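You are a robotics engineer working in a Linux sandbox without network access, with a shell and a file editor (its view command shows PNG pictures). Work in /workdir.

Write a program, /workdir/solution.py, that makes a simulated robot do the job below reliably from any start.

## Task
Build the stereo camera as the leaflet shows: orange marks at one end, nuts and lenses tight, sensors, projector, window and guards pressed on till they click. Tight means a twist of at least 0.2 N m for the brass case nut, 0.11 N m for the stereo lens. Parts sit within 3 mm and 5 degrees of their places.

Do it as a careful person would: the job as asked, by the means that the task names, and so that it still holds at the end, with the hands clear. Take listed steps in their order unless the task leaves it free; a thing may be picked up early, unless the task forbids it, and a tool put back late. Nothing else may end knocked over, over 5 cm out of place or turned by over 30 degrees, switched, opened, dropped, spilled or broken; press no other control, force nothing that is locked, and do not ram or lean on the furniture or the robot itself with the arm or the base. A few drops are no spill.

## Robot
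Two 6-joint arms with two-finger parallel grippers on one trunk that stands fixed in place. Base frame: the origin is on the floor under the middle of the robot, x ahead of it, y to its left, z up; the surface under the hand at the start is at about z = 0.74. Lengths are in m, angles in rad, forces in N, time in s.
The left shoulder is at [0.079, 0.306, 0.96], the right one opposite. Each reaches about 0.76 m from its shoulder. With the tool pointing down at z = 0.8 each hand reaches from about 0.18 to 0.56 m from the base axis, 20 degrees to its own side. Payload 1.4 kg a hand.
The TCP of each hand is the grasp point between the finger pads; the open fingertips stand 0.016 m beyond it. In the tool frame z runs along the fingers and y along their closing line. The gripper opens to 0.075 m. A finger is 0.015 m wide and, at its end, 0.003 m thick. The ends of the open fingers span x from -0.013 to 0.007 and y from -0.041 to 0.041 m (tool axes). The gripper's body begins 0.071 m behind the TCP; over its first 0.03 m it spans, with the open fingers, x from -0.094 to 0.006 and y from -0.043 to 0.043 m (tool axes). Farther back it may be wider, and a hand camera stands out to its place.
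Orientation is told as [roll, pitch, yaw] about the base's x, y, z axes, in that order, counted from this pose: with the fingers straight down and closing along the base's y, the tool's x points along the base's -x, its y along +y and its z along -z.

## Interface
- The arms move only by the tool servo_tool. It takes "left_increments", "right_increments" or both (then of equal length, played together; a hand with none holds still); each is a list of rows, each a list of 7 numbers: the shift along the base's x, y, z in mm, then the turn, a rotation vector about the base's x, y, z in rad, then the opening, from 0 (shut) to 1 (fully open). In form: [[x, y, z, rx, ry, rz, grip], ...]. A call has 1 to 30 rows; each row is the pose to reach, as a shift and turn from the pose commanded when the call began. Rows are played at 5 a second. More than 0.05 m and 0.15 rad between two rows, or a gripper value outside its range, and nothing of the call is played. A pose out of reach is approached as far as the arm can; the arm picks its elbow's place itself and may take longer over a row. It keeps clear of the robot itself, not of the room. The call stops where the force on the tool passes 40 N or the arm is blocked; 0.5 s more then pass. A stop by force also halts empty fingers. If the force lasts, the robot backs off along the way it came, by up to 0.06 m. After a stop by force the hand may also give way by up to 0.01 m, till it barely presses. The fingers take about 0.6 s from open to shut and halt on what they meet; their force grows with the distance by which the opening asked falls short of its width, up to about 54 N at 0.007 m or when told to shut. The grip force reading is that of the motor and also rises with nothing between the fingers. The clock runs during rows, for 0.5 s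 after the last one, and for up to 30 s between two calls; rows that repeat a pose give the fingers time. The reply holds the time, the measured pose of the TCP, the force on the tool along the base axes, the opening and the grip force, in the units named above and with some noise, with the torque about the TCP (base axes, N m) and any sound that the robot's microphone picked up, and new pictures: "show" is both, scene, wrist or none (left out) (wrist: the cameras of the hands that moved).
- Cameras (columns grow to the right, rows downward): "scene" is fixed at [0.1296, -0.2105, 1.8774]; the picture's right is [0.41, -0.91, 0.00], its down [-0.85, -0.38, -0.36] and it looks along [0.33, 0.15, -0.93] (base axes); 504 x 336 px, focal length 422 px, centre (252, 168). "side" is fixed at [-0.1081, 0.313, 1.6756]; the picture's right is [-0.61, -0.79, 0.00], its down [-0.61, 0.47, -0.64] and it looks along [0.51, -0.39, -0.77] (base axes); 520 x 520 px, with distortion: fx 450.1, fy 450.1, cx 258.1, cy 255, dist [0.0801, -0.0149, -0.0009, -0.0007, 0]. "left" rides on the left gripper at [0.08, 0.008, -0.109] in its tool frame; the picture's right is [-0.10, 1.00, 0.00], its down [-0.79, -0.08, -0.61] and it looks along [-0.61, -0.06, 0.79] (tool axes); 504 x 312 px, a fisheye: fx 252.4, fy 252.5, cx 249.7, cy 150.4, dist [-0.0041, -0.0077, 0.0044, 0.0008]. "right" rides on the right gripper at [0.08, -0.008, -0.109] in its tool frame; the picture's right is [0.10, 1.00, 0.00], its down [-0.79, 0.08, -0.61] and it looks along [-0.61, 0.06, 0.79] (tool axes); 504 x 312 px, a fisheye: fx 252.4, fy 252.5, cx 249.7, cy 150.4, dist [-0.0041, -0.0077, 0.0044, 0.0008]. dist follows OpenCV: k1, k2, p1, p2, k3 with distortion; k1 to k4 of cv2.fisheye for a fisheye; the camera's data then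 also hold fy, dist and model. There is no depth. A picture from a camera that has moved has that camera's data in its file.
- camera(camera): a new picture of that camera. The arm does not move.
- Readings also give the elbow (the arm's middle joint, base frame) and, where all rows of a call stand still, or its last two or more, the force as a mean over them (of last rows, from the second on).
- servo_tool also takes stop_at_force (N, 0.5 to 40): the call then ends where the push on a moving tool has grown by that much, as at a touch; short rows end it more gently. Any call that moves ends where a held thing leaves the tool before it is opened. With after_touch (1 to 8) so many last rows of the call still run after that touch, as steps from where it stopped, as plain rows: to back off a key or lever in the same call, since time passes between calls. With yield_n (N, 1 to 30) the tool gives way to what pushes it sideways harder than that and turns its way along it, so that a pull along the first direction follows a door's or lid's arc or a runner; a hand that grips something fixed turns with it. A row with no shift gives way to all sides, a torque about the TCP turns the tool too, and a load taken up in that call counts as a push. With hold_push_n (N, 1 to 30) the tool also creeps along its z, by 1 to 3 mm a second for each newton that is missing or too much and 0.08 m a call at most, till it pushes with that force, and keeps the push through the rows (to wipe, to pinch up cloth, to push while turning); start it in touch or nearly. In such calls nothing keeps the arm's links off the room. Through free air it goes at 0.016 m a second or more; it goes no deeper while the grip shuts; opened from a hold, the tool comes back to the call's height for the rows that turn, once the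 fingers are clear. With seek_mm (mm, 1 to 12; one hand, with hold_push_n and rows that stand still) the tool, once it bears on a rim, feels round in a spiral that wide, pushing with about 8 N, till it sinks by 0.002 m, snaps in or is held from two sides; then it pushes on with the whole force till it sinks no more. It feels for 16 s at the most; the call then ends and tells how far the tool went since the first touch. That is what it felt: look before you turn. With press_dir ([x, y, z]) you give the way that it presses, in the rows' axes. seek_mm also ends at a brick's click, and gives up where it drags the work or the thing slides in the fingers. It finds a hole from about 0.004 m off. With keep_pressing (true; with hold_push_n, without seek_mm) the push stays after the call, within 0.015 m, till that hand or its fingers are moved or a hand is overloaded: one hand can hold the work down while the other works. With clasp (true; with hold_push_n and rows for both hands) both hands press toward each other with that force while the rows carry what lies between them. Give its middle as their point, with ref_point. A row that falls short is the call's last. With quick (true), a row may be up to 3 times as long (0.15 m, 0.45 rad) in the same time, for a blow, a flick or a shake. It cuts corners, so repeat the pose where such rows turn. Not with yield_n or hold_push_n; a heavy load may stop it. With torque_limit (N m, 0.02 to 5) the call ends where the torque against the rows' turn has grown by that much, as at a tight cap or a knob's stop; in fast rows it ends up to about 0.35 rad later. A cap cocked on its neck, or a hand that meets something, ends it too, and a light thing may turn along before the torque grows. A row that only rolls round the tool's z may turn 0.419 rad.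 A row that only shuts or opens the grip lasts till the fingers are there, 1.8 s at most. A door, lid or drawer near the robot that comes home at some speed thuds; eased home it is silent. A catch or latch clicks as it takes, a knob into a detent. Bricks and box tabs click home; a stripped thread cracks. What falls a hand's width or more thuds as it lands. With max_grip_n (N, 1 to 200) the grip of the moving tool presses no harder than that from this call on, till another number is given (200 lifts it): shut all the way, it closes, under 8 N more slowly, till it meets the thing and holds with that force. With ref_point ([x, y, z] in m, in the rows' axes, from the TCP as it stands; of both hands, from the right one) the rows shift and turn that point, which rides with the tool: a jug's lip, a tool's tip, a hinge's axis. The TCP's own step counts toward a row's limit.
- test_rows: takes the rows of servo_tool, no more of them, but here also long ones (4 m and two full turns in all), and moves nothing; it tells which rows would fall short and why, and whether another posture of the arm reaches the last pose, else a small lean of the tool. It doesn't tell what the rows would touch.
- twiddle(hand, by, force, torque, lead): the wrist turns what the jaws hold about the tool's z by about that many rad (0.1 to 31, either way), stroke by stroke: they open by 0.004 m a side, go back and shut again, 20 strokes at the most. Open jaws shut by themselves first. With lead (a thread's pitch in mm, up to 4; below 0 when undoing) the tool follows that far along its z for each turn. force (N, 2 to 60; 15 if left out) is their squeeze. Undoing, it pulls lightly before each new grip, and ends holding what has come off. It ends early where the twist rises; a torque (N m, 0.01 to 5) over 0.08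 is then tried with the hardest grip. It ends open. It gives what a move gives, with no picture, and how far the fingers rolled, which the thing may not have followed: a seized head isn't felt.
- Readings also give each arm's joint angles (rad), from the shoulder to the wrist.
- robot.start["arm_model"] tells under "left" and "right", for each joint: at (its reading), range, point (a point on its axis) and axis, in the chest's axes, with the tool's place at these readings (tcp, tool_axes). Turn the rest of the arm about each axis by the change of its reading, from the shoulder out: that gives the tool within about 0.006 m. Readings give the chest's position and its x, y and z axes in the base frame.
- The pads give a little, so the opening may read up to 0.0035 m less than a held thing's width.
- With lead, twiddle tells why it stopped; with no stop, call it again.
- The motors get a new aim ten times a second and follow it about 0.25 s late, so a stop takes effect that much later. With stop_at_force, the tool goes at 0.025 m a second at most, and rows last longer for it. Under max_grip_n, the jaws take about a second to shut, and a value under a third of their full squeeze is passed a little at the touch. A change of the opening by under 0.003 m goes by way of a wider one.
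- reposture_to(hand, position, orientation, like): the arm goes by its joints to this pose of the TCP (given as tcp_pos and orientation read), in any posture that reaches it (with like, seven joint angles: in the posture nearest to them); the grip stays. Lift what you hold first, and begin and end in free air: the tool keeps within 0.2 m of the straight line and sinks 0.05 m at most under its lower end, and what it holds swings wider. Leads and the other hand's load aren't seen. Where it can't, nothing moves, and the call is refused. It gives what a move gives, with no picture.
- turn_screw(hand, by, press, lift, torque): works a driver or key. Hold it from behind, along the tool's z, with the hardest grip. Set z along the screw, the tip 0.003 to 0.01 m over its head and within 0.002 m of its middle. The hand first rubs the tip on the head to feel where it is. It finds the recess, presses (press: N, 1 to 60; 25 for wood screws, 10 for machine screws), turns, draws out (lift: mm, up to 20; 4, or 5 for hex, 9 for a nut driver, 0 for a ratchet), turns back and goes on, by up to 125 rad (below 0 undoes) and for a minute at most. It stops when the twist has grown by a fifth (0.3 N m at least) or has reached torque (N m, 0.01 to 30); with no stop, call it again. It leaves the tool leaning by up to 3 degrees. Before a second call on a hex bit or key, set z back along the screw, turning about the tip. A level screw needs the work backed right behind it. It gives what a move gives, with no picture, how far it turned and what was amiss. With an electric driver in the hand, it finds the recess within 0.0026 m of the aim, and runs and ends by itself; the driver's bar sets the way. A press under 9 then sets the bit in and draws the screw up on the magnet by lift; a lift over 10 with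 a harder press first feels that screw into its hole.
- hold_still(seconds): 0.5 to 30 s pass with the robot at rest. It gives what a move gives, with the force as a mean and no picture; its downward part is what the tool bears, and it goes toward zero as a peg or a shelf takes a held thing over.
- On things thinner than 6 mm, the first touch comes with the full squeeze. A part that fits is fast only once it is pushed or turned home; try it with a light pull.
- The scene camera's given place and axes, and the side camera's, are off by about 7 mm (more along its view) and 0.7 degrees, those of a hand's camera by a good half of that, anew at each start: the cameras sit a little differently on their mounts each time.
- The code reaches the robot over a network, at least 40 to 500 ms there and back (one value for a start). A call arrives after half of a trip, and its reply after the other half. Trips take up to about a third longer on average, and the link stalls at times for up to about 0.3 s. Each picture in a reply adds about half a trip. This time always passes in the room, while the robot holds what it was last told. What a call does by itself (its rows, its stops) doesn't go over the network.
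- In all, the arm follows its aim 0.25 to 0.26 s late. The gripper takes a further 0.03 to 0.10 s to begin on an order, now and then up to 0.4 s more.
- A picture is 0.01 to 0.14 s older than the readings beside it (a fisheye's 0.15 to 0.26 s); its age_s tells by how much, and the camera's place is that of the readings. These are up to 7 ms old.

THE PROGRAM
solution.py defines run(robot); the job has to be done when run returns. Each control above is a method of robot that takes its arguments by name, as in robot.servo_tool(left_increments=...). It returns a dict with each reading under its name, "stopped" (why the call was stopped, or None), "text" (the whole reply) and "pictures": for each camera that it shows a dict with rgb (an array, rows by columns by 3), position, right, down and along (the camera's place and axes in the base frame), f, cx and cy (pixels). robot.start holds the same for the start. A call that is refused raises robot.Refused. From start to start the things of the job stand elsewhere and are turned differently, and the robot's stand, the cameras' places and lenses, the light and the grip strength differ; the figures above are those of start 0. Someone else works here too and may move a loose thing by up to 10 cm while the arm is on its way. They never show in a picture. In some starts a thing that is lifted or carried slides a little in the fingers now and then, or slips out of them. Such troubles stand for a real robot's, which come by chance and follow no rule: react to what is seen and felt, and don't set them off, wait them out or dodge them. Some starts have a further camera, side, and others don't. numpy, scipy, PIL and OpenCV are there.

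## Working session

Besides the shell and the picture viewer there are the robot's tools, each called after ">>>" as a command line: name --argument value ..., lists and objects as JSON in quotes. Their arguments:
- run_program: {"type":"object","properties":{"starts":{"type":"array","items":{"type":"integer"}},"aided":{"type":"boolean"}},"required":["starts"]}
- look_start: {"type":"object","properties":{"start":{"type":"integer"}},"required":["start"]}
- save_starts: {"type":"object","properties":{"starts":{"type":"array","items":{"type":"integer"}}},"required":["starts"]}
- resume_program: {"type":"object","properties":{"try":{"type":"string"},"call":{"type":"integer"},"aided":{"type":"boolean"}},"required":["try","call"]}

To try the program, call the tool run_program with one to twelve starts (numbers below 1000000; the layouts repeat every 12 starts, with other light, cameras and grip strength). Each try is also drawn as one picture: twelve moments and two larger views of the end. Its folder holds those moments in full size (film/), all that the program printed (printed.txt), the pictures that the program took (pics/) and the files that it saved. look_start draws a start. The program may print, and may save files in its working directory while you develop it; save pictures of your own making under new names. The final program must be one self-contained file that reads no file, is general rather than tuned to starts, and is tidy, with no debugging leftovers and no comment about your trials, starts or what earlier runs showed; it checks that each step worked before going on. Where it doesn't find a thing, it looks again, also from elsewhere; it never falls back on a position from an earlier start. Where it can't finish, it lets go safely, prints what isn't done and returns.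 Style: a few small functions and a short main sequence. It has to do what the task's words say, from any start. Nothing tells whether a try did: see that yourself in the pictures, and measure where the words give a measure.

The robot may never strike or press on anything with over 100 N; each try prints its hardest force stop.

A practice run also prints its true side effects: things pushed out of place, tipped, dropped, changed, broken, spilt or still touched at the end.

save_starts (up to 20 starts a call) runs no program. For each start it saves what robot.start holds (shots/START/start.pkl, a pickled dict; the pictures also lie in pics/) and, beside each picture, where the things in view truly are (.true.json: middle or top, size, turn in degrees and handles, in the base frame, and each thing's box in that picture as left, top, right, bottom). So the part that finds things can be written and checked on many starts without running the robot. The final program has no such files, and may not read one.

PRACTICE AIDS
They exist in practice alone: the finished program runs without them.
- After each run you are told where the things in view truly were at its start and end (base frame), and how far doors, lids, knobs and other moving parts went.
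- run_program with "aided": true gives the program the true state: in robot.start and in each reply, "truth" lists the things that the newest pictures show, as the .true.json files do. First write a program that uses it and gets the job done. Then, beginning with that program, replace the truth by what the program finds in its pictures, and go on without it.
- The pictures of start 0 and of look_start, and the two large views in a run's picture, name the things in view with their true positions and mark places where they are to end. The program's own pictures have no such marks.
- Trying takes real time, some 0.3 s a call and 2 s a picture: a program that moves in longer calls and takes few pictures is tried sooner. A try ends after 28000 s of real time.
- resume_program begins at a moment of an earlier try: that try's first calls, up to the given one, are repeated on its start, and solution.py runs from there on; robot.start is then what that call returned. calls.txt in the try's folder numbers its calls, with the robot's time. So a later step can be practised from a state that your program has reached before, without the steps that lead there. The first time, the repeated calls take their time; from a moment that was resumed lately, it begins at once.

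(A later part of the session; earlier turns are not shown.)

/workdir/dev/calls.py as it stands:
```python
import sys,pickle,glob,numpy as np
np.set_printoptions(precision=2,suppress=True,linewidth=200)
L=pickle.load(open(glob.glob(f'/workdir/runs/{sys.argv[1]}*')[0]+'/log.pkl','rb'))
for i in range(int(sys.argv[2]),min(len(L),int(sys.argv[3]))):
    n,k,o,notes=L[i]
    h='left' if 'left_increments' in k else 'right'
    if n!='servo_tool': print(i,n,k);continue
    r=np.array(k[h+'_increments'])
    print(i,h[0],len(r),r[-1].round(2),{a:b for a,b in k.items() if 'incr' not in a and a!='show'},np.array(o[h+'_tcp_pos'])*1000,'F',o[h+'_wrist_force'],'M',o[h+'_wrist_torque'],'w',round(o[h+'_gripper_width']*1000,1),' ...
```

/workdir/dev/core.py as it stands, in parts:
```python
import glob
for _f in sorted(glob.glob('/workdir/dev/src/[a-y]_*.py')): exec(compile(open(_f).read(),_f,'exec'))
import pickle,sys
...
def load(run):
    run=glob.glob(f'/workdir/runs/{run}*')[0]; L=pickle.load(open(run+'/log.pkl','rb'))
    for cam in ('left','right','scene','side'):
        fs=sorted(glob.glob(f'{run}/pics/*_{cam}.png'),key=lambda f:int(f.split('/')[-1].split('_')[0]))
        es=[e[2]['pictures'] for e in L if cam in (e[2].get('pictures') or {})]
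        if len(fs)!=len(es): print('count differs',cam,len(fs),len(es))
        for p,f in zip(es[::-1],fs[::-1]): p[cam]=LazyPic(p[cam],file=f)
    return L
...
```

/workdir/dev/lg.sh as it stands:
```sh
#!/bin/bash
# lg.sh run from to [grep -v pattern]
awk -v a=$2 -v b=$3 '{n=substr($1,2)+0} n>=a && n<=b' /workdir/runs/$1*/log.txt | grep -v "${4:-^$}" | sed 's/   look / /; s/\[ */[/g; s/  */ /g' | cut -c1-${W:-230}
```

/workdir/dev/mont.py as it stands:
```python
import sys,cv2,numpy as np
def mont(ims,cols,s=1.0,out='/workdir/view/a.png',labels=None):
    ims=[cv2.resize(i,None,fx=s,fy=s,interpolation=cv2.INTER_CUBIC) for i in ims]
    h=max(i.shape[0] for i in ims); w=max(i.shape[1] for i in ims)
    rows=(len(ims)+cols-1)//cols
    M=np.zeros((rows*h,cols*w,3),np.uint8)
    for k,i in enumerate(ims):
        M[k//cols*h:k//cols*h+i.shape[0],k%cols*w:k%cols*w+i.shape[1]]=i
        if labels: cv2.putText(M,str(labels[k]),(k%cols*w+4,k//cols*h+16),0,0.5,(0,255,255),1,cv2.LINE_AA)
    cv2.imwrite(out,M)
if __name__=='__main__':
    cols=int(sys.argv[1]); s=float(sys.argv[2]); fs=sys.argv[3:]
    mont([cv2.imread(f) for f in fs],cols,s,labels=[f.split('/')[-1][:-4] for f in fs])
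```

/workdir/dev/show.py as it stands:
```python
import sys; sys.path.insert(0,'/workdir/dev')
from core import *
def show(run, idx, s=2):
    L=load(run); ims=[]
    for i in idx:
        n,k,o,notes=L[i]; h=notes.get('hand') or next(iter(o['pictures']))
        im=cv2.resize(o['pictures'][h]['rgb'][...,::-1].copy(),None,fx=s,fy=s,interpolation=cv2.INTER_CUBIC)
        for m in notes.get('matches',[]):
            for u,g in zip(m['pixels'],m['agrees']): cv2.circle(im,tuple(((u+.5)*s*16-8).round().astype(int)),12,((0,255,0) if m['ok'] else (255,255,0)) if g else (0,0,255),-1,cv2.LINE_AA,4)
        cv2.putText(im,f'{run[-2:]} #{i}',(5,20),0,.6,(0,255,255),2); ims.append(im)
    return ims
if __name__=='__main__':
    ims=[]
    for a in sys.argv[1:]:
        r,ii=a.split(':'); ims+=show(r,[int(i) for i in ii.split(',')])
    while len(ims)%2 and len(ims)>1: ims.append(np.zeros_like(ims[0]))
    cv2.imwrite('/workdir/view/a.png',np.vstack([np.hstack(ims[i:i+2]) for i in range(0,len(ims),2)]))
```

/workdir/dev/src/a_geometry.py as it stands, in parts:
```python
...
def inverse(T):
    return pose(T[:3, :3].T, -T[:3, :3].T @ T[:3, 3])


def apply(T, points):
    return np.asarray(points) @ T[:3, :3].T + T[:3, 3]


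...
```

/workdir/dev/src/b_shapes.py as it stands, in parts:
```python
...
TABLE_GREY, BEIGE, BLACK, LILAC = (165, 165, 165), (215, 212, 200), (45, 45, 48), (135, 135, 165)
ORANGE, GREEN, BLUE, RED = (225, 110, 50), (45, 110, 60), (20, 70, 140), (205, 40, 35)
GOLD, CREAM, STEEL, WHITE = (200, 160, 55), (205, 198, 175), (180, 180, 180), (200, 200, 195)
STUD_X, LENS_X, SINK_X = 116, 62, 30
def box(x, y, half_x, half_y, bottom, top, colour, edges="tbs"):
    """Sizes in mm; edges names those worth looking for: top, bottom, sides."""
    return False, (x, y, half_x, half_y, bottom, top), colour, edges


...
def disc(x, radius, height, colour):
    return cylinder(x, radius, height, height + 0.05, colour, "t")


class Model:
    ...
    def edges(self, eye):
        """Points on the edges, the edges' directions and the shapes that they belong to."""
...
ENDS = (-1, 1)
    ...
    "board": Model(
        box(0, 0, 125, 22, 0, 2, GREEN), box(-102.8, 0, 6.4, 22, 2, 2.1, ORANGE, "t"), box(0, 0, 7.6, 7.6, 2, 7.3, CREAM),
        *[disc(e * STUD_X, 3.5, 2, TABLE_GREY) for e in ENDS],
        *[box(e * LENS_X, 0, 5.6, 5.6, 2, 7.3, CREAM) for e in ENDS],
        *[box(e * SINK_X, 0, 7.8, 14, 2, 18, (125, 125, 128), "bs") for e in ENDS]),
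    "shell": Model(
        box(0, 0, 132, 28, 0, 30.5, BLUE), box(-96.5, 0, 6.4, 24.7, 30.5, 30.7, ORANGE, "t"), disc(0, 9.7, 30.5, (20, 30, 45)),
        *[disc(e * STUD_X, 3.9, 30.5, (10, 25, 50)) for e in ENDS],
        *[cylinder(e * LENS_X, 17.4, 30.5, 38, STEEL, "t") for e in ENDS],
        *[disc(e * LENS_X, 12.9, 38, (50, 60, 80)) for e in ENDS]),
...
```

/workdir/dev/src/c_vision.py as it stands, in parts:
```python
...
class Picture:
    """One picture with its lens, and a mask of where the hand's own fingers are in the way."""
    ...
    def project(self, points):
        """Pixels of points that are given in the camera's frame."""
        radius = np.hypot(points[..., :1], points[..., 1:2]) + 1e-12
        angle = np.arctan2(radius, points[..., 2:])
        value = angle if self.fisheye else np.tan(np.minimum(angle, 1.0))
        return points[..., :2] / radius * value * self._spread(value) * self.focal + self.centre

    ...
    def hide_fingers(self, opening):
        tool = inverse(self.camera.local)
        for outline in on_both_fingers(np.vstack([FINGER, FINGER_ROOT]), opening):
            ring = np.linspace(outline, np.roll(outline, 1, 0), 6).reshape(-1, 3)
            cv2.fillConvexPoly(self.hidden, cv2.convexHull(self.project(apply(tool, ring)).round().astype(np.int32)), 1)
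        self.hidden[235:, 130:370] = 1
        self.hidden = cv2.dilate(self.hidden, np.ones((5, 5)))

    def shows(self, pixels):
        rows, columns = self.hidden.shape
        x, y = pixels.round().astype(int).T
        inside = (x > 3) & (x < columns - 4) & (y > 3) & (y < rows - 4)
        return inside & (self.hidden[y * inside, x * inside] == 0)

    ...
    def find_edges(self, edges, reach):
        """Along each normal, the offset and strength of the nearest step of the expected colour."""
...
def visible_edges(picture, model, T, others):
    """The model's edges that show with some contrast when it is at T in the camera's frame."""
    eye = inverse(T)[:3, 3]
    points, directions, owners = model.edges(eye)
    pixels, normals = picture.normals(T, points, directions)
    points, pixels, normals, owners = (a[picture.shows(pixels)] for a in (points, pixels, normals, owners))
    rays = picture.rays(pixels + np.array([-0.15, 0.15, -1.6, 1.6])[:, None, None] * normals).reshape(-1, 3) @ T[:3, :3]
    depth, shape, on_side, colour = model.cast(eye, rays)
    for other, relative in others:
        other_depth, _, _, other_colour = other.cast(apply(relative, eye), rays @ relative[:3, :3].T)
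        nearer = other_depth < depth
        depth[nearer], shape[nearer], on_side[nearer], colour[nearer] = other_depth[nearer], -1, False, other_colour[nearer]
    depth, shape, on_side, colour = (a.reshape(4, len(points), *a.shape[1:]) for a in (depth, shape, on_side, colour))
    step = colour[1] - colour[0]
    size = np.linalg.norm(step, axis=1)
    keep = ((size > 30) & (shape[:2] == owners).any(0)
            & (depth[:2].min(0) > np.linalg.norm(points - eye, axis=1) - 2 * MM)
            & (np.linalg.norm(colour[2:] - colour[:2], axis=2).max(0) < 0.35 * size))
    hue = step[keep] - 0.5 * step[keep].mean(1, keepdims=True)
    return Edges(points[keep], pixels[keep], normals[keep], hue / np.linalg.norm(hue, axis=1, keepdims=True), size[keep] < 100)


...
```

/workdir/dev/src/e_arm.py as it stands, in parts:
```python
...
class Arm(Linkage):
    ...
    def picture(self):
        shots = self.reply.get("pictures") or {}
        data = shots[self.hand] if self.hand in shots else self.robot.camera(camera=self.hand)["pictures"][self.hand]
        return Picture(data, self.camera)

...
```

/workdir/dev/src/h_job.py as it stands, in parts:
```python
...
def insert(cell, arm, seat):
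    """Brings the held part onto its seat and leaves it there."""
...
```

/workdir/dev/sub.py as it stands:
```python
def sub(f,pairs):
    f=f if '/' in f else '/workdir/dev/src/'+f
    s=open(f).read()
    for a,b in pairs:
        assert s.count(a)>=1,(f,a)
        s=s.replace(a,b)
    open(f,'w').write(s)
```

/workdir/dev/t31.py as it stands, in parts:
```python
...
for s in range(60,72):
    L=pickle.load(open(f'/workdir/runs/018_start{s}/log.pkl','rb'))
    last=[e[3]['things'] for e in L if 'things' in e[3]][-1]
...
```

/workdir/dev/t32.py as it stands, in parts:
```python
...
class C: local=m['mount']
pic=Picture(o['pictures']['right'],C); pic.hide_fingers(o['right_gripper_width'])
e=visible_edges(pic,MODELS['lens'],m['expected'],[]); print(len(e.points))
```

```bash
cd /workdir; grep -H "slipped\|left the\|leaves" runs/*/log.txt | cut -c1-250 | head -20; for s in 016_start{36..47} 017_start{48,49,50,55}; do echo -n "$s:$(tail -1 runs/$s/calls.txt | cut -d' ' -f1) "; done; echo; W=220 dev/lg.sh 018_start66 316 348;  W=220 dev/lg.sh 018_start67 178 200
```

```text
runs/017_start49/log.txt:#390 860s    !! stopped in row 10 (right hand): the held thing left the tool; the commanded pose is now the measured one stopped in row 10 (right hand): the held thing left the tool; the commanded pose is now the measured one
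runs/017_start49/log.txt:#398 876s    !! stopped in row 5 (right hand): the held thing left the tool; the commanded pose is now the measured one stopped in row 5 (right hand): the held thing left the tool; the commanded pose is now the measured one
runs/017_start49/log.txt:#403 887s    !! stopped in row 7 (right hand): the held thing left the tool; the commanded pose is now the measured one stopped in row 7 (right hand): the held thing left the tool; the commanded pose is now the measured one
runs/017_start49/log.txt:#408 897s    !! stopped in row 12 (right hand): the held thing left the tool; the commanded pose is now the measured one stopped in row 12 (right hand): the held thing left the tool; the commanded pose is now the measured one
runs/017_start49/log.txt:#415 910s    !! stopped in row 4 (right hand): the held thing left the tool; the commanded pose is now the measured one stopped in row 4 (right hand): the held thing left the tool; the commanded pose is now the measured one
runs/018_start66/log.txt:#322 818s    !! stopped in row 9 (right hand): the held thing left the tool; the commanded pose is now the measured one stopped in row 9 (right hand): the held thing left the tool; the commanded pose is now the measured one
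runs/018_start66/log.txt:#322 818s <#322 the nut slipped out of the fingers>
runs/018_start67/log.txt:#188 484s    !! stopped in row 5 (right hand): the held thing left the tool; the commanded pose is now the measured one stopped in row 5 (right hand): the held thing left the tool; the commanded pose is now the measured one
runs/018_start67/log.txt:#188 484s <#188 the shell slipped out of the fingers>
016_start36:16 016_start37:16 016_start38:16 016_start39:16 016_start40:16 016_start41:16 016_start42:16 016_start43:16 016_start44:16 016_start45:16 016_start46:16 016_start47:16 017_start48:33 017_start49:544 017_start50:21 017_start55:21 
#319 811s pick_up r(0.321 0.276 0.759 y69 t43) lag[-1. -0.8 -2.7] F[-2.1 -4.7 0.4] Mz0.05 w39.9 nut B[-303.0 -198.6 0.3 y79.7 t0.0]T[-302 -199 0 y64 t0] nut90/102
#321 815s pick_up r(0.320 0.274 0.791 y69 t42) lag[0.6 3.2 9.8] F[0.6 0. -1.7] Mz0.00 w22.5 nut B[-300.5 -199.8 31.9 y50.1 t1.0]T[-300 -200 32 y64 t1] nut*99/67
#321 815s picked r(0.320 0.274 0.791 y69 t42) lag[0.6 3.2 9.8] F[0.6 0. -1.7] Mz0.00 w22.5 nut B[-300.5 -199.8 31.9 y50.1 t1.0]T[-300 -200 32 y64 t1]
#322 818s !! stopped in row 9 (right hand): the held thing left the tool; the commanded pose is now the measured one stopped in row 9 (right hand): the held thing left the tool; the commanded pose is now the measured one
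#322 818s <#322 the nut slipped out of the fingers>
#322 818s forget nut B[-209.1 -154.5 63.2 y39.1 t0.7]T? free_hands
#326 832s scan_long l(0.501 0.205 0.951 y-22 t12) lag[-0.3 -2.5 -1.1] F[-3.7 1.8 -1.6] Mz0.01 w75.2 pla94/239 she89/511 win77/54 nut88/67
#327 838s scan_long l(0.449 0.140 0.917 y68 t-8) lag[1. -0.5 2.9] F[3.1 -0.3 1. ] Mz-0.02 w75.2 pla87/96 she95/281 nut77/49
#328 844s scan_long l(0.400 0.298 0.949 y0 t-0) lag[0.4 0.5 1.6] F[3.4 0.1 0.7] Mz-0.01 w75.2 pla89/258 she92/443 win76/55 nut85/55
#329 849s scan_long l(0.400 0.398 0.948 y-69 t-8) lag[-0.8 1.6 1.7] F[2. -0.7 0. ] Mz0.01 w75.2 pla62/25
#331 859s scan_long r(0.499 -0.204 0.952 y22 t12) lag[-0.2 2. -2. ] F[-4.2 -1.8 -1.5] Mz-0.01 w74.9 pla96/225 she97/535 nut88/68
#332 865s scan_long r(0.450 -0.140 0.918 y-68 t-8) lag[0.6 -0.2 1.9] F[1.8 0.9 0.8] Mz0.01 w74.9 pla91/96 she89/243 gua65/40 gua92/34 win57/24
#333 871s scan_long r(0.401 -0.297 0.950 y-0 t-0) lag[0.1 -1.4 -0.2] F[1.3 -0.4 -0.4] Mz-0.02 w74.9 pla88/228 she98/442 gua85/160 gua70/136 len98/47 win96/46 nut88/64
#334 877s scan_long r(0.400 -0.398 0.950 y69 t-8) lag[0.2 -1.7 0.2] F[3.2 0.8 -0.4] Mz-0.03 w74.9 pla98/119 gua80/156 gua83/169 len76/29 len74/34
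#336 886s scan_long l(0.251 0.302 0.950 y1 t-8) lag[-0. -1. 0.] F[-1.2 0.9 -0.4] Mz-0.08 w75.2 pla90/97 she95/92
#336 886s admit nut B[-223.3 -93.7 0.3 y90.7 t0.0]T[-222 -88 0 y-144 t180] [0.428, 0.203]
#336 886s PICK nut B[-223.3 -93.7 0.3 y90.7 t0.0]T[-222 -88 0 y-144 t180] right merit 0.81 grip x0
#338 896s scan_long r(0.426 0.195 0.823 y50 t43) lag[-2.3 0.9 -4.4] F[-1.4 -3.1 0.6] Mz-0.05 w40.0 nut B[-217.0 -92.2 0.2 y90.6 t0.0]T[-222 -88 0 y-144 t180] pla92/61 she96/97 nut96/93 nut63/67
#339 898s pick_up r(0.425 0.192 0.788 y50 t43) lag[-1.1 -0.6 -4.7] F[1.4 0.2 -0.1] Mz-0.03 w40.0 nut B[-216.9 -92.2 0.2 y90.4 t0.0]T[-222 -88 0 y-144 t180] pla77/75 she94/73 nut73/51 nut!38/43
#339 898s forget nut B[-216.9 -92.2 0.2 y90.4 t0.0]T[-222 -88 0 y-144 t180] pick_up
#339 898s <#339 the nut is no longer where it lay>
#341 908s scan_long l(0.500 0.205 0.952 y-22 t12) lag[0.3 -2.6 -2.1] F[-3.7 2. -1.5] Mz-0.01 w75.2 pla93/238 she89/509 win81/57 nut89/67
#342 914s scan_long l(0.450 0.140 0.917 y69 t-8) lag[0.5 -0.5 2.7] F[2.3 -1.3 0.6] Mz0.01 w75.2 pla88/98 she95/280 nut78/50
#343 920s scan_long l(0.401 0.298 0.948 y0 t-0) lag[0.1 0.6 2.5] F[2.2 -1. 1.3] Mz0.04 w75.2 pla88/253 she92/443 win70/46 nut87/55
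#344 925s scan_long l(0.399 0.399 0.948 y-69 t-8) lag[0.1 0.6 1.6] F[3. 0.9 0.7] Mz0.01 w75.2 pla60/24
#344 925s admit nut B[-225.5 -89.3 0.2 y90.6 t0.0]T[-222 -88 0 y-144 t180] [0.432, 0.205]
#344 925s PICK nut B[-225.5 -89.3 0.2 y90.6 t0.0]T[-222 -88 0 y-144 t180] right merit 0.80 grip x0
#346 937s scan_long r(0.429 0.196 0.822 y49 t43) lag[-1.3 1.8 -3.9] F[-1.4 -2.1 0.5] Mz-0.03 w40.0 nut B[-217.7 -91.3 0.2 y91.6 t0.0]T[-222 -88 0 y-144 t180] pla98/62 she90/93 nut95/91 nut57/59
#347 940s pick_up r(0.425 0.193 0.790 y51 t43) lag[-0.8 -1.1 -6.7] F[0.4 0.2 0.8] Mz-0.02 w40.0 nut B[-217.7 -91.4 0.2 y91.4 t0.0]T[-222 -88 0 y-144 t180] pla72/69 she99/77 nut68/52 nut!41/46
#347 940s forget nut B[-217.7 -91.4 0.2 y91.4 t0.0]T[-222 -88 0 y-144 t180] pick_up
#347 940s <#347 the nut is no longer where it lay>
#178 468s insert r(0.536 0.084 0.852 y21 t46) lag[28.1 -3.2 33. ] F[-6.5 -3.4 -2. ] Mz0.12 w34.4 shell B[-7.0 -19.2 64.5 y2.5 t2.7]T[-4 -22 41 y4 t4] pla!41/46 she*80/331 boa!28/23 sen!25/9 pla!52/67 boa!20/28 sen!46/23
#180 471s try_entry r(0.537 0.085 0.845 y22 t47) lag[27.4 -3.3 5.4] F[-6. -1.7 5.7] Mz0.28 w34.4 shell B[-9.9 -13.5 54.5 y4.1 t3.3]T[-4 -18 35 y6 t2] pla!51/60 she*74/310 boa!25/31 sen!43/16 pla!51/60 boa!30/30 sen!43/16
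#188 484s !! stopped in row 5 (right hand): the held thing left the tool; the commanded pose is now the measured one stopped in row 5 (right hand): the held thing left the tool; the commanded pose is now the measured one
#188 484s <#188 the shell slipped out of the fingers>
#188 484s forget shell B[24.6 51.5 47.0 y-6.3 t6.6]T[32 10 19 y5 t8] free_hands
#192 498s scan_long l(0.498 0.205 0.951 y-22 t12) lag[1.6 -3. -1.1] F[-3.3 0.9 -1.1] Mz0.02 w74.6 pla61/266 boa!29/30 len96/52 len92/49 pro!3/2 win97/65 sen!44/14 sen!12/6 spa96/46
#193 505s scan_long l(0.447 0.140 0.918 y68 t-9) lag[2.3 -0.5 2.3] F[3.6 -1.1 0.3] Mz-0.03 w74.6 pla64/150 boa!30/40 pro!2/2 sen!18/4 sen!7/8 spa91/42
#194 511s scan_long l(0.399 0.298 0.950 y-0 t-0) lag[1.4 0.4 0.3] F[1.6 -0.5 0.8] Mz0.05 w74.6 pla!49/116 boa!38/28 pro!16/13 win91/64 sen59/20 sen!13/6 nut100/63 nut98/90
#195 518s scan_long l(0.398 0.398 0.948 y-69 t-8) lag[1.8 1.1 2. ] F[2. 0.3 0.3] Mz0.03 w74.6 pla87/78 nut100/86 nut100/84
#197 528s scan_long r(0.501 -0.204 0.954 y22 t12) lag[-1.3 2.7 -4.3] F[-1.2 -0.3 -1.3] Mz-0.04 w75.2 pla!35/155 boa!19/18 gua93/190 pro!17/13 sen!39/23 sen72/21 spa!9/2 spa!4/1
#198 536s scan_long r(0.450 -0.142 0.921 y-68 t-8) lag[-0.7 1.2 -1.1] F[2.5 1.5 0.6] Mz0.06 w75.2 pla!51/115 boa!30/21 gua88/174 gua89/132 len67/35 pro!12/10 sen!34/34 spa!0/0
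#199 543s scan_long r(0.403 -0.296 0.953 y-0 t0) lag[-2.9 -1.2 -2.4] F[1.2 0.5 -0.4] Mz0.00 w75.2 pla65/178 boa!19/16 gua83/174 gua80/160 len100/51 len100/47 pro!16/12 win100/50 sen!17/9 sen!37/11
#200 549s scan_long r(0.403 -0.398 0.953 y68 t-8) lag[-2.5 -1.6 -2.5] F[2.6 0.5 0.4] Mz-0.04 w75.2 pla!51/28 gua92/185 len100/45 len98/52
```

```bash
cd /workdir; W=220 dev/lg.sh 018_start67 165 178; python dev/calls.py 018_start67 173 190 j; W=200 dev/lg.sh 017_start49 383 392 ; python dev/show.py 018_start67:176,178,180,192
```

```text
#166 434s is_seated l(0.551 -0.092 0.825 y-48 t42) lag[1.7 -0.8 5.7] F[2.4 -2. -0.5] Mz-0.02 w29.8 spacer B[116.4 0.2 19.0 y-6.8 t1.4]T[116 1 19 y-31 t0] pla90/124 boa!50/11 len85/92 len87/96 sen91/78 spa79/58
#166 434s SEATED True spacer B[116.4 0.2 19.0 y-6.8 t1.4]T[116 1 19 y-31 t0]
#166 434s PICK shell B[355.3 137.2 -0.1 y8.3 t0.0]T[354 138 0 y8 t0] right merit 0.56 grip x-62
#168 444s scan_long r(0.669 -0.290 0.848 y27 t48) lag[-2. 4.1 -4.5] F[-3.8 -0.1 0.4] Mz-0.01 w51.2 shell B[353.0 136.5 -0.1 y7.2 t0.0]T[354 138 0 y8 t0] pla58/105 she94/356 boa!47/44 sen!41/18 spa74/48
#169 447s pick_up r(0.677 -0.284 0.812 y27 t49) lag[-0.8 2.8 -5.9] F[-1. -0.6 1.6] Mz0.01 w51.2 shell B[350.9 136.8 -0.1 y8.0 t0.0]T[354 138 0 y8 t0] pla93/150 she87/382 boa89/64 gua88/112
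#174 454s pick_up r(0.677 -0.279 0.788 y27 t49) lag[-1.3 1.6 -3.9] F[-0.8 -0.5 0.9] Mz0.03 w51.2 shell B[352.0 138.3 -0.1 y8.8 t0.0]T[354 138 0 y8 t0] pla86/61 she72/301 boa95/37 gua94/117
#176 459s pick_up r(0.675 -0.280 0.818 y27 t48) lag[15.2 -0.3 35.1] F[-0.5 -0.2 -4.2] Mz-0.04 w34.4 shell B[352.5 134.7 29.9 y8.0 t0.9]T[354 136 29 y8 t1] pla90/151 she*68/285 boa87/67 gua100/107
#176 459s picked r(0.675 -0.280 0.818 y27 t48) lag[15.2 -0.3 35.1] F[-0.5 -0.2 -4.2] Mz-0.04 w34.4 shell B[352.5 134.7 29.9 y8.0 t0.9]T[354 136 29 y8 t1]
#178 468s insert r(0.536 0.084 0.852 y21 t46) lag[28.1 -3.2 33. ] F[-6.5 -3.4 -2. ] Mz0.12 w34.4 shell B[-7.0 -19.2 64.5 y2.5 t2.7]T[-4 -22 41 y4 t4] pla!41/46 she*80/331 boa!28/23 sen!25/9 pla!52/67 boa!20/28 sen!46/23
173 r 2 [ 1.17 -0.25 -9.54 -0.   -0.   -0.    0.68] {} [ 694.9 -264.   808.4] F [-3.1, -0.9, 1.0] M [0.03, 0.01, 0.03] w 51.2 g 0.0   J [-0.019, 1.058, 0.0, 1.155, 0.056, 1.201, -0.305]
174 r 4 [-0.53  0.17 -5.7  -0.    0.    0.    0.68] {} [ 695.7 -263.3  803.6] F [-0.8, -0.5, 0.9] M [-0.04, 0.04, 0.03] w 51.2 g 0.2   J [-0.017, 1.07, 0.0, 1.155, 0.044, 1.201, -0.305]
175 r 3 [0. 0. 0. 0. 0. 0. 0.] {'max_grip_n': 200} [ 696.  -262.9  803.8] F [-0.8, -0.1, 0.7] M [0.09, 0.05, 0.09] w 34.4 g 60.2   J [-0.017, 1.07, 0.0, 1.155, 0.04, 1.199, -0.307]
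176 r 9 [15.47 -1.99 71.35 -0.01 -0.09  0.01  0.  ] {} [ 694.7 -263.4  835.9] F [-0.5, -0.2, -4.2] M [0.2, -0.05, -0.04] w 34.4 g 59.9   J [-0.017, 1.012, 0.0, 1.122, 0.141, 1.203, -0.312]
177 r 30 [-141.54  365.6    16.95    0.09    0.04   -0.14    0.  ] {} [540.3 105.1 855. ] F [-5.4, -3.4, -2.5] M [0.17, 0.07, 0.03] w 34.4 g 60.6   J [0.754, 0.949, 0.0, 1.145, 0.195, 1.845, 0.276]
178 r 1 [0. 0. 0. 0. 0. 0. 0.] {} [540.3 105.1 855. ] F [-6.5, -3.4, -2.0] M [0.18, 0.04, 0.12] w 34.4 g 60.6   J [0.754, 0.949, 0.0, 1.145, 0.195, 1.845, 0.276]
179 r 2 [  0.38  -0.97 -31.58  -0.01   0.01   0.01   0.  ] {} [540.1 105.4 846.5] F [-8.9, -5.3, 5.2] M [0.19, 0.39, 0.23] w 34.4 g 60.1   J [0.752, 0.958, 0.0, 1.162, 0.166, 1.833, 0.267]
180 r 4 [-0.79  0.36 -5.92 -0.    0.01  0.01  0.  ] {} [540.5 104.6 845.1] F [-6.0, -1.7, 5.7] M [0.11, 0.32, 0.28] w 34.4 g 60.1   J [0.749, 0.958, 0.0, 1.168, 0.159, 1.826, 0.26]
181 r 3 [ 9.3  -7.13 -4.86 -0.01  0.01 -0.04  0.  ] {} [542.  104.3 843.9] F [-13.1, -6.6, 7.3] M [0.21, 0.33, 0.36] w 34.4 g 59.7   J [0.747, 0.981, 0.0, 1.115, 0.215, 1.826, 0.265]
182 r 3 [10.68 -6.41 -4.55 -0.01  0.01 -0.04  0.  ] {} [550.4 103.  843.3] F [-15.0, -8.0, 9.5] M [0.09, 0.44, 0.4] w 34.1 g 59.6   J [0.738, 1.019, 0.0, 1.038, 0.265, 1.836, 0.283]
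183 r 3 [ 7.12 -6.7  -4.34 -0.01  0.   -0.03  0.  ] {} [552.3 102.4 843.4] F [-14.7, -6.5, 9.6] M [0.15, 0.43, 0.3] w 34.1 g 60.2   J [0.735, 1.033, 0.0, 1.005, 0.295, 1.841, 0.298]
184 r 3 [ 7.18 -6.46 -4.44 -0.01 -0.   -0.02  0.  ] {} [554.1 102.2 843.4] F [-17.2, -5.1, 11.8] M [0.1, 0.58, 0.25] w 34.1 g 60.3   J [0.733, 1.049, 0.0, 0.97, 0.325, 1.84, 0.305]
185 r 3 [ 6.69 -6.2  -4.58 -0.01 -0.   -0.02  0.  ] {} [555.7 101.9 843.1] F [-17.8, -5.8, 12.4] M [0.23, 0.55, 0.34] w 34.1 g 60.1   J [0.731, 1.061, 0.0, 0.944, 0.347, 1.841, 0.314]
186 r 3 [ 6.81 -6.41 -4.52 -0.01 -0.01 -0.01  0.  ] {} [556.9 101.3 842.7] F [-19.6, -5.2, 15.3] M [0.21, 0.69, 0.26] w 34.1 g 60.0   J [0.728, 1.07, 0.0, 0.923, 0.365, 1.841, 0.318]
187 r 3 [ 6.73 -6.09 -4.59 -0.01 -0.01 -0.01  0.  ] {} [558.4 100.4 842.3] F [-22.8, -7.1, 16.6] M [0.26, 0.72, 0.14] w 34.1 g 59.9   J [0.726, 1.077, 0.0, 0.911, 0.374, 1.84, 0.318]
188 r 8 [-10.6   -8.06   1.49  -0.03   0.07   0.     0.  ] {} [615.2  69.  842.7] F [1.7, 1.0, -0.6] M [-0.03, 0.03, 0.03] w 0.0 g 46.0  stopped in row 5 (right hand): the held thing left the tool; J [0.651, 1.133, 0.0, 0.883, 0.22, 1.909, 0.302]
189 r 4 [ 0.  0. 40.  0. -0. -0.  0.] {} [615.5  69.4 883. ] F [3.2, 2.1, -1.5] M [0.03, -0.06, 0.01] w 0.0 g 45.8   J [0.651, 1.093, 0.0, 0.803, 0.335, 1.909, 0.302]
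#383 844s tighten r(0.517 -0.037 0.805 y105 t29) lag[0.6 -0.1 -0.8] F[-6. -1.9 -0.2] Mz0.00 w33.2 nut B[114.0 -0.8 43.8 y-0.1 t0.3]T[116 0 44 y-13 t0] pla81/129 she85/158 win70/53 nut86/83
#388 856s tighten r(0.518 -0.036 0.807 y105 t29) lag[0. -0.8 -2.4] F[-4.1 -0.5 0. ] Mz-0.05 w33.3 nut B[114.0 -1.0 43.5 y-0.1 t0.3]T[116 0 44 y-113 t0] pla81/134 she93/181 win71/53 nut92/71
#390 860s !! stopped in row 10 (right hand): the held thing left the tool; the commanded pose is now the measured one stopped in row 10 (right hand): the held thing left the tool; the commanded pose i
```

View /workdir/view/a.png

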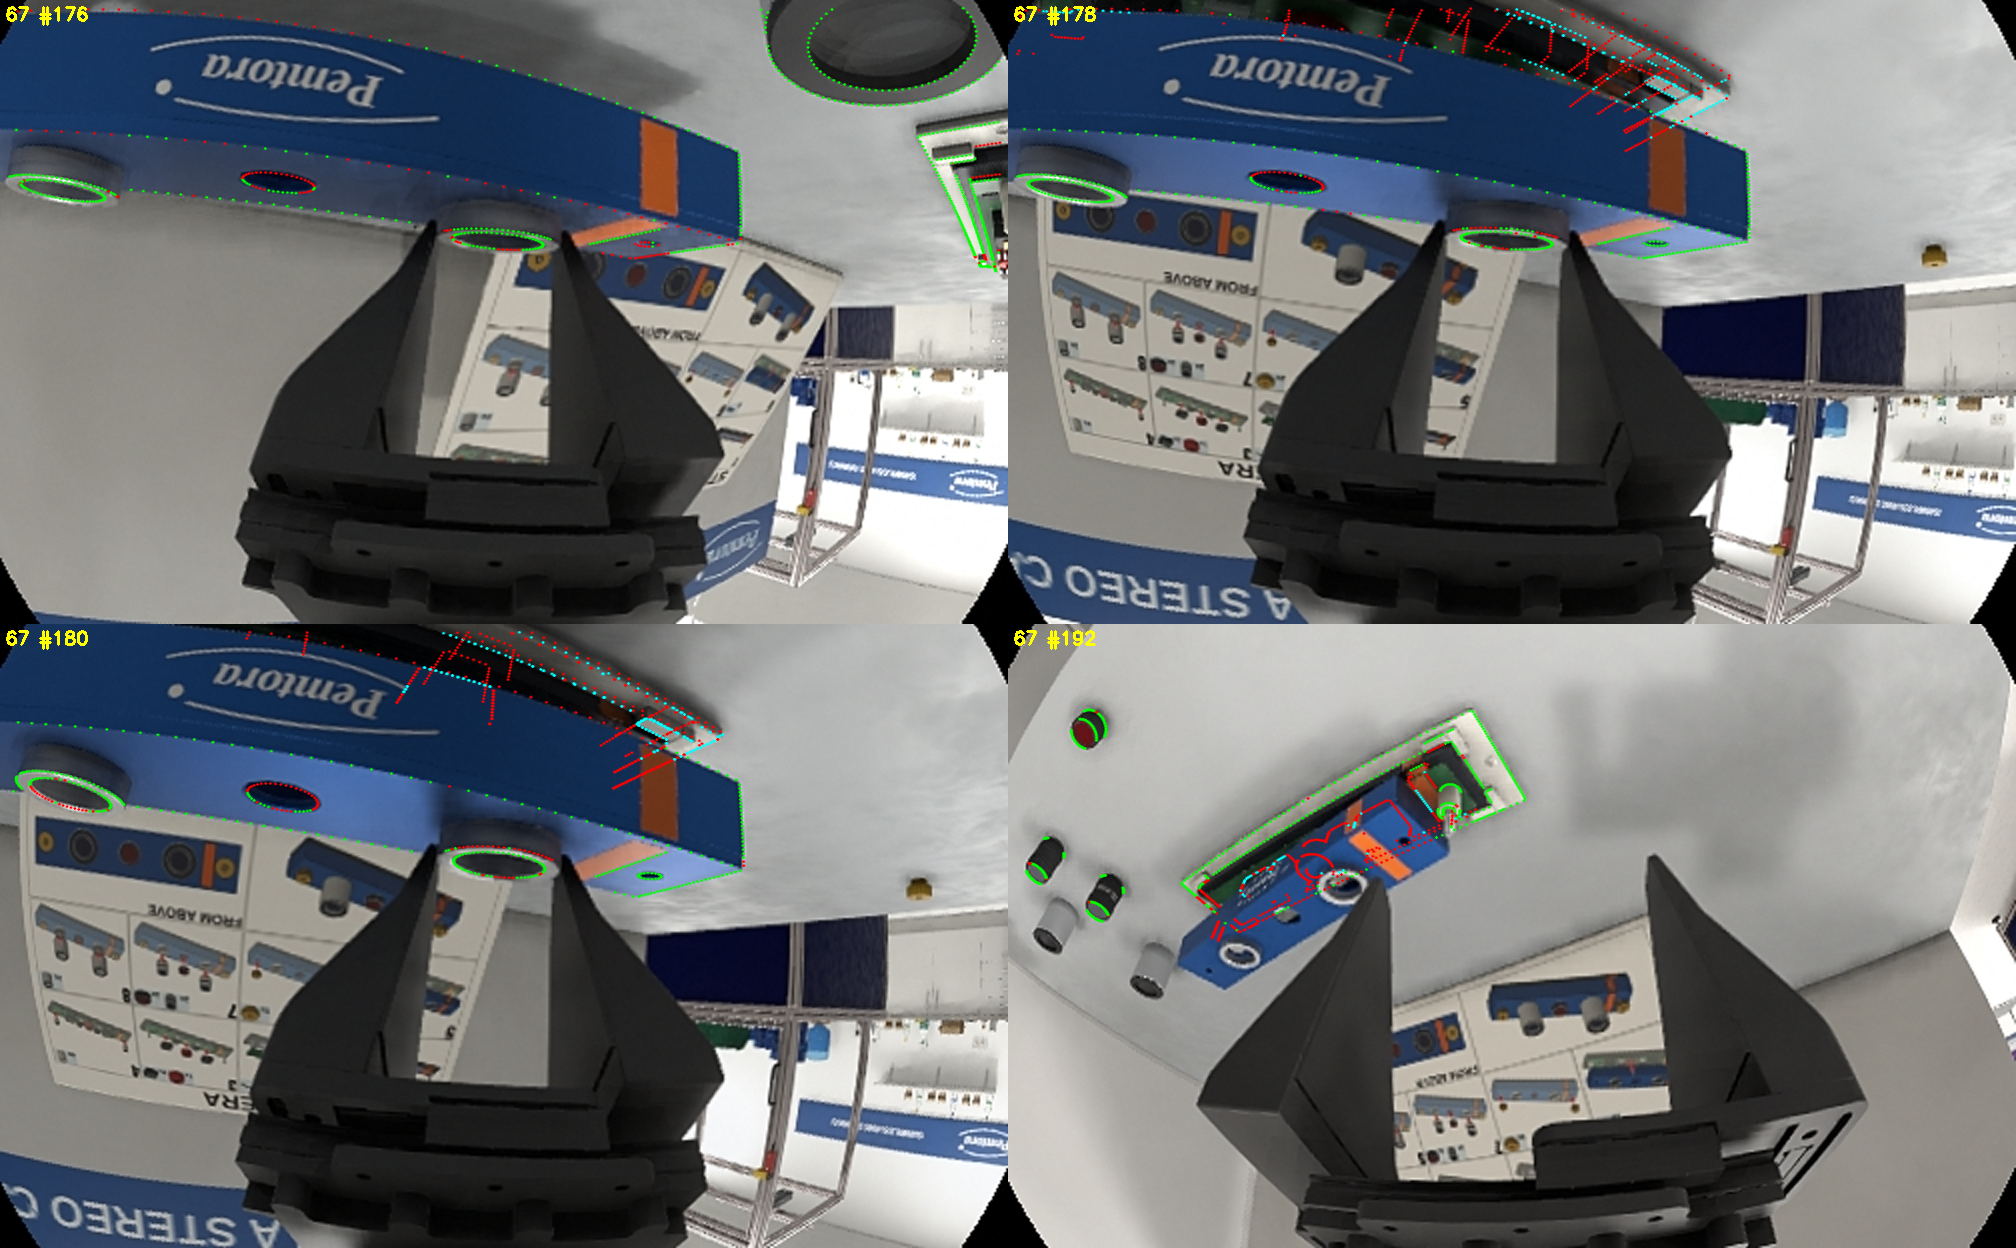

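```bash
cd /workdir; nproc; cp -r dev/src dev/src_v3; cat > dev/t33.py <<'EOF'
# per-edge statistics
import sys; sys.path.insert(0,'/workdir/dev')
from core import *
import multiprocessing as mp
cv2.setNumThreads(1)
def cases(run, every=6):
    L=load(run)
    for i,(n,k,o,notes) in enumerate(L):
        if 'things' not in notes or i%every or notes['hand'] not in (o.get('pictures') or {}): continue
        h=notes['hand']
        for m in notes.get('matches',[]):
            if not m['ok']: continue
            class C: local=m['mount']
            pic=Picture(o['pictures'][h],C); pic.hide_fingers(o[h+'_gripper_width'])
            W=notes['camera']@m['T']; same=[(np.linalg.norm(T[:3,3]-W[:3,3]),j) for j,(kk,T,p) in enumerate(notes['things']) if kk==m['kind']]
            if not same: continue
            j=min(same)[1]; Wb=notes['things'][j][1]
            others=[(MODELS[kk],inverse(T)@Wb) for jj,(kk,T,p) in enumerate(notes['things']) if jj!=j and np.linalg.norm(T[:3,3]-Wb[:3,3])<.25]
            yield i,pic,m,others,notes['things'][j][2]
def work(s):
    out=collections.defaultdict(list)
    for i,pic,m,others,parent in cases(f'018_start{s}'):
        model=MODELS[m['kind']]; eye=inverse(m['T'])[:3,3]
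        if np.linalg.norm(eye)>.3: continue
        e=visible_edges(pic,model,m['T'],others)
        if len(e.points)<12: continue
        P,D,O=model.edges(eye); idx=np.array([np.abs(P-p).sum(1).argmin() for p in e.points])
        off,st=pic.find_edges(e,2)
        for j,o_,s_,p,px,nm in zip(idx,off,st,e.points,e.pixels,e.normals):
            ow=O[j]; t='s' if D[j,2] else 't' if abs(p[2]-model.heights[ow,1])<1e-6 else 'b'
            c=np.r_[model.middle[ow],p[2]]; outw=pic.project(apply(m['T'],p+(p-c)*.01))-px
            near=(p-c)[:2]@(eye-c)[:2]>0
            out[m['kind'],ow,t+('' if t=='s' else 'n' if near else 'f')].append((o_*np.sign(outw@nm),s_))
    return dict(out)
if __name__=='__main__':
    A=collections.defaultdict(list)
    for d in mp.Pool(4).map(work,range(60,72)):
        for k,v in d.items(): A[k]+=v
    last=None
    for k in sorted(A):
        v=np.array(A[k]); ok=(v[:,1]>0)&(np.abs(v[:,0])<.8); f=v[:,1]>0
        if len(v)<150: continue
        if k[:2]!=last: print('\n',k[0],k[1],end=': '); last=k[:2]
        print(f'{k[2]} n{len(v)//100} {ok.mean()*100:.0f}% {np.median(v[f,0]):+.2f};',end=' ')
EOF
OMP_NUM_THREADS=1 python dev/t33.py
```

```text
2

 board 0: bf n8 30% -1.66; bn n32 35% -0.80; s n2 50% -0.60; tf n42 91% -0.07; tn n57 85% +0.05; 
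 board 1: tf n24 96% -0.07; tn n23 87% -0.08; 
 board 2: bn n6 15% -1.38; s n2 25% +0.59; tf n7 94% +0.09; tn n7 96% -0.11; 
 board 3: tf n2 6% -1.48; tn n2 61% +0.31; 
 board 4: tf n2 7% -1.48; tn n2 53% +0.36; 
 board 5: bn n3 17% -0.97; s n2 25% +0.53; tf n3 88% +0.27; tn n3 87% -0.04; 
 board 6: bn n4 17% -1.17; s n2 36% -0.13; tf n4 91% +0.27; tn n4 95% -0.20; 
 board 7: bf n2 34% -0.17; bn n15 22% -0.47; s n20 72% -0.07; 
 board 8: bf n2 17% -1.29; bn n13 21% -0.98; s n18 79% -0.07; 
 guard 0: bn n34 86% +0.05; 
 guard 1: bn n35 97% -0.19; tf n36 96% -0.05; tn n5 99% +0.09; 
 guard 2: tf n26 74% +0.02; tn n28 87% +0.06; 
 lens 0: bn n28 89% -0.07; s n16 71% +0.28; tf n2 88% -0.29; tn n3 92% -0.23; 
 lens 1: bn n5 78% +0.08; 
 lens 2: tf n11 78% +0.03; tn n27 72% +0.00; 
 nut 0: bn n31 82% -0.15; s n12 86% +0.33; tf n59 97% -0.07; tn n49 98% -0.06; 
 nut 1: bn n30 79% +0.01; s n1 97% -0.05; 
 nut 2: tf n10 97% +0.12; tn n10 91% +0.26; 
 plate 0: tf n75 92% +0.06; tn n146 90% +0.08; 
 plate 1: bf n27 95% -0.22; bn n77 78% -0.33; s n2 57% +0.16; tf n29 93% -0.13; tn n33 85% -0.07; 
 plate 2: tf n15 98% +0.05; tn n16 99% +0.01; 
 plate 3: tf n4 98% +0.05; tn n7 97% +0.08; 
 plate 4: tf n2 100% +0.10; tn n2 98% -0.15; 
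 plate 5: tf n2 91% +0.21; tn n2 92% +0.36; 
 plate 6: s n57 71% -0.11; 
 plate 7: s n70 58% -0.03; 
 plate 8: tf n13 99% +0.10; tn n18 98% +0.09; 
 plate 9: tf n5 92% +0.09; tn n2 93% +0.04; 
 plate 10: tf n12 99% +0.12; tn n17 91% +0.20; 
 plate 11: tf n5 93% +0.04; tn n2 94% +0.13; 
 plate 12: tf n2 91% +0.16; tn n4 96% -0.04; 
 plate 13: tf n4 88% +0.10; tn n4 86% +0.01; 
 plate 14: tf n3 96% +0.09; tn n5 91% +0.09; 
 plate 15: tf n6 99% +0.06; tn n4 95% +0.01; 
 projector 0: bn n19 95% +0.03; s n2 95% +0.20; tf n21 96% -0.02; tn n21 85% +0.01; 
 projector 1: tn n10 90% +0.08; 
 projector 2: tf n9 87% -0.01; tn n11 78% -0.24; 
 sensor 0: bf n2 86% +0.09; bn n29 92% -0.02; s n25 90% -0.09; tf n27 89% -0.02; tn n7 78% +0.14; 
 sensor 1: tf n18 98% +0.05; tn n15 98% +0.03; 
 sensor 2: tf n14 99% +0.00; tn n14 99% -0.01; 
 shell 0: bf n13 66% -0.58; bn n31 63% -0.63; s n45 96% -0.01; tf n75 94% +0.05; tn n93 87% +0.07; 
 shell 1: tf n25 100% -0.04; tn n21 97% +0.01; 
 shell 2: tf n23 64% +0.16; tn n23 24% +1.07; 
 shell 3: tf n1 57% -0.62; tn n1 68% +0.35; 
 shell 5: tf n27 99% -0.01; tn n43 97% -0.10; 
 shell 6: tf n26 98% +0.03; tn n36 95% -0.06; 
 shell 7: tf n25 71% -0.04; tn n27 62% +0.35; 
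 shell 8: tf n25 76% -0.24; tn n26 86% +0.20; 
 spacer 0: bn n16 84% -0.08; s n27 87% +0.11; tf n16 90% +0.02; tn n14 92% -0.04; 
 spacer 1: tf n9 79% -0.08; tn n9 82% +0.32; 
 window 0: bn n21 96% -0.01; 
 window 1: bn n4 96% -0.05; 
 window 2: tf n15 97% +0.02; tn n21 65% -0.05; 
```

```bash
cd /workdir; cat dev/sub.py; cat > dev/p1.py <<'EOF'
import sys; sys.path.insert(0,'/workdir/dev')
from sub import sub
sub('dev/src/b_shapes.py',[
('''        box(0, 0, 125, 22, 0, 2, GREEN), box(-102.8, 0, 6.4, 22, 2, 2.1, ORANGE, "t"), box(0, 0, 7.6, 7.6, 2, 7.3, CREAM),
        *[disc(e * STUD_X, 3.5, 2, TABLE_GREY) for e in ENDS],
        *[box(e * LENS_X, 0, 5.6, 5.6, 2, 7.3, CREAM) for e in ENDS],
        *[box(e * SINK_X, 0, 7.8, 14, 2, 18, (125, 125, 128), "bs") for e in ENDS]),''',
'''        box(0, 0, 125, 22, 0.6, 2, GREEN, "tb"), box(-102.8, 0, 6.4, 22, 2, 2.1, ORANGE, "t"),
        *[box(x, 0, half, half, 2, 7.3, CREAM, "t") for x, half in ((0, 7.6), (-LENS_X, 5.6), (LENS_X, 5.6))],
        *[box(e * SINK_X, 0, 7.8, 14, 2, 18, (125, 125, 128), "s") for e in ENDS]),'''),
('''        box(0, 0, 132, 28, 0, 30.5, BLUE), box(-96.5, 0, 6.4, 24.7, 30.5, 30.7, ORANGE, "t"), disc(0, 9.7, 30.5, (20, 30, 45)),
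        *[disc(e * STUD_X, 3.9, 30.5, (10, 25, 50)) for e in ENDS],
''','''        box(0, 0, 132, 28, 0.6, 30.5, BLUE), box(-96.5, 0, 6.4, 24.7, 30.5, 30.7, ORANGE, "t"),
'''),
])
sub('dev/src/c_vision.py',[
('''    points, pixels, normals, owners = (a[picture.shows(pixels)] for a in (points, pixels, normals, owners))
''','''    points, directions, pixels, normals, owners = (a[picture.shows(pixels)] for a in (points, directions, pixels, normals, owners))
'''),
('''np.linalg.norm(points - eye, axis=1) - 2 * MM)''','''np.linalg.norm(points - eye, axis=1) - 2 * MM - 4 * MM * directions[:, 2])'''),
('''max(0) < 0.35 * size))''','''max(0) < 0.45 * size))'''),
])
EOF
python dev/p1.py; OMP_NUM_THREADS=1 python dev/t33.py | grep -v "plate 1[0-9]\|plate [2-589]"
```

```text
def sub(f,pairs):
    f=f if '/' in f else '/workdir/dev/src/'+f
    s=open(f).read()
    for a,b in pairs:
        assert s.count(a)>=1,(f,a)
        s=s.replace(a,b)
    open(f,'w').write(s)

 board 0: bf n3 64% +0.46; bn n22 35% +0.03; tf n37 91% -0.08; tn n45 87% +0.04; 
 board 1: tf n24 96% -0.07; tn n22 91% -0.06; 
 board 2: tf n7 94% +0.09; tn n7 96% -0.11; 
 board 3: tf n3 88% +0.27; tn n3 87% -0.04; 
 board 4: tf n4 91% +0.27; tn n4 95% -0.20; 
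 board 5: s n20 72% -0.07; 
 board 6: s n19 79% -0.07; 
 guard 0: bn n34 86% +0.05; s n48 90% +0.10; 
 guard 1: bn n35 97% -0.19; tf n37 95% -0.06; tn n5 99% +0.09; 
 guard 2: tf n26 74% +0.02; tn n28 86% +0.06; 
 lens 0: bn n29 88% -0.06; s n41 80% +0.31; tf n18 91% -0.10; tn n3 93% -0.24; 
 lens 1: bn n5 78% +0.08; 
 lens 2: tf n12 78% +0.03; tn n27 72% +0.00; 
 nut 0: bn n31 82% -0.15; s n17 88% +0.30; tf n59 97% -0.07; tn n49 98% -0.06; 
 nut 1: bn n31 78% +0.01; s n1 97% -0.05; 
 nut 2: tf n10 97% +0.12; tn n10 91% +0.26; 
 plate 0: tf n75 92% +0.06; tn n146 90% +0.08; 
 plate 1: bf n27 94% -0.22; bn n78 77% -0.33; s n4 68% +0.10; tf n35 91% -0.15; tn n34 87% -0.06; 
 plate 6: s n58 71% -0.11; 
 plate 7: s n73 58% -0.03; 
 projector 0: bn n19 95% +0.03; s n10 92% +0.16; tf n21 96% -0.01; tn n21 85% +0.01; 
 projector 1: tn n10 90% +0.08; 
 projector 2: tf n9 87% -0.01; tn n11 74% -0.28; 
 sensor 0: bf n2 86% +0.09; bn n29 92% -0.02; s n26 90% -0.08; tf n27 89% -0.02; tn n7 78% +0.14; 
 sensor 1: tf n18 98% +0.05; tn n15 98% +0.04; 
 sensor 2: tf n14 99% +0.00; tn n14 99% -0.01; 
 shell 0: bf n16 81% -0.28; bn n45 84% -0.30; s n48 95% -0.00; tf n76 93% +0.05; tn n93 87% +0.07; 
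 shell 1: tf n25 100% -0.04; tn n21 97% +0.01; 
 shell 2: tf n27 99% -0.01; tn n43 97% -0.10; 
 shell 3: tf n26 98% +0.03; tn n36 95% -0.06; 
 shell 4: tf n25 71% -0.04; tn n27 62% +0.35; 
 shell 5: tf n25 76% -0.24; tn n26 86% +0.20; 
 spacer 0: bn n16 84% -0.08; s n29 87% +0.11; tf n16 90% +0.02; tn n17 91% -0.08; 
 spacer 1: tf n9 79% -0.08; tn n9 82% +0.29; 
 window 0: bn n21 94% -0.01; s n10 100% -0.01; 
 window 1: bn n4 85% -0.05; 
 window 2: tf n15 97% +0.02; tn n21 65% -0.05; 
```

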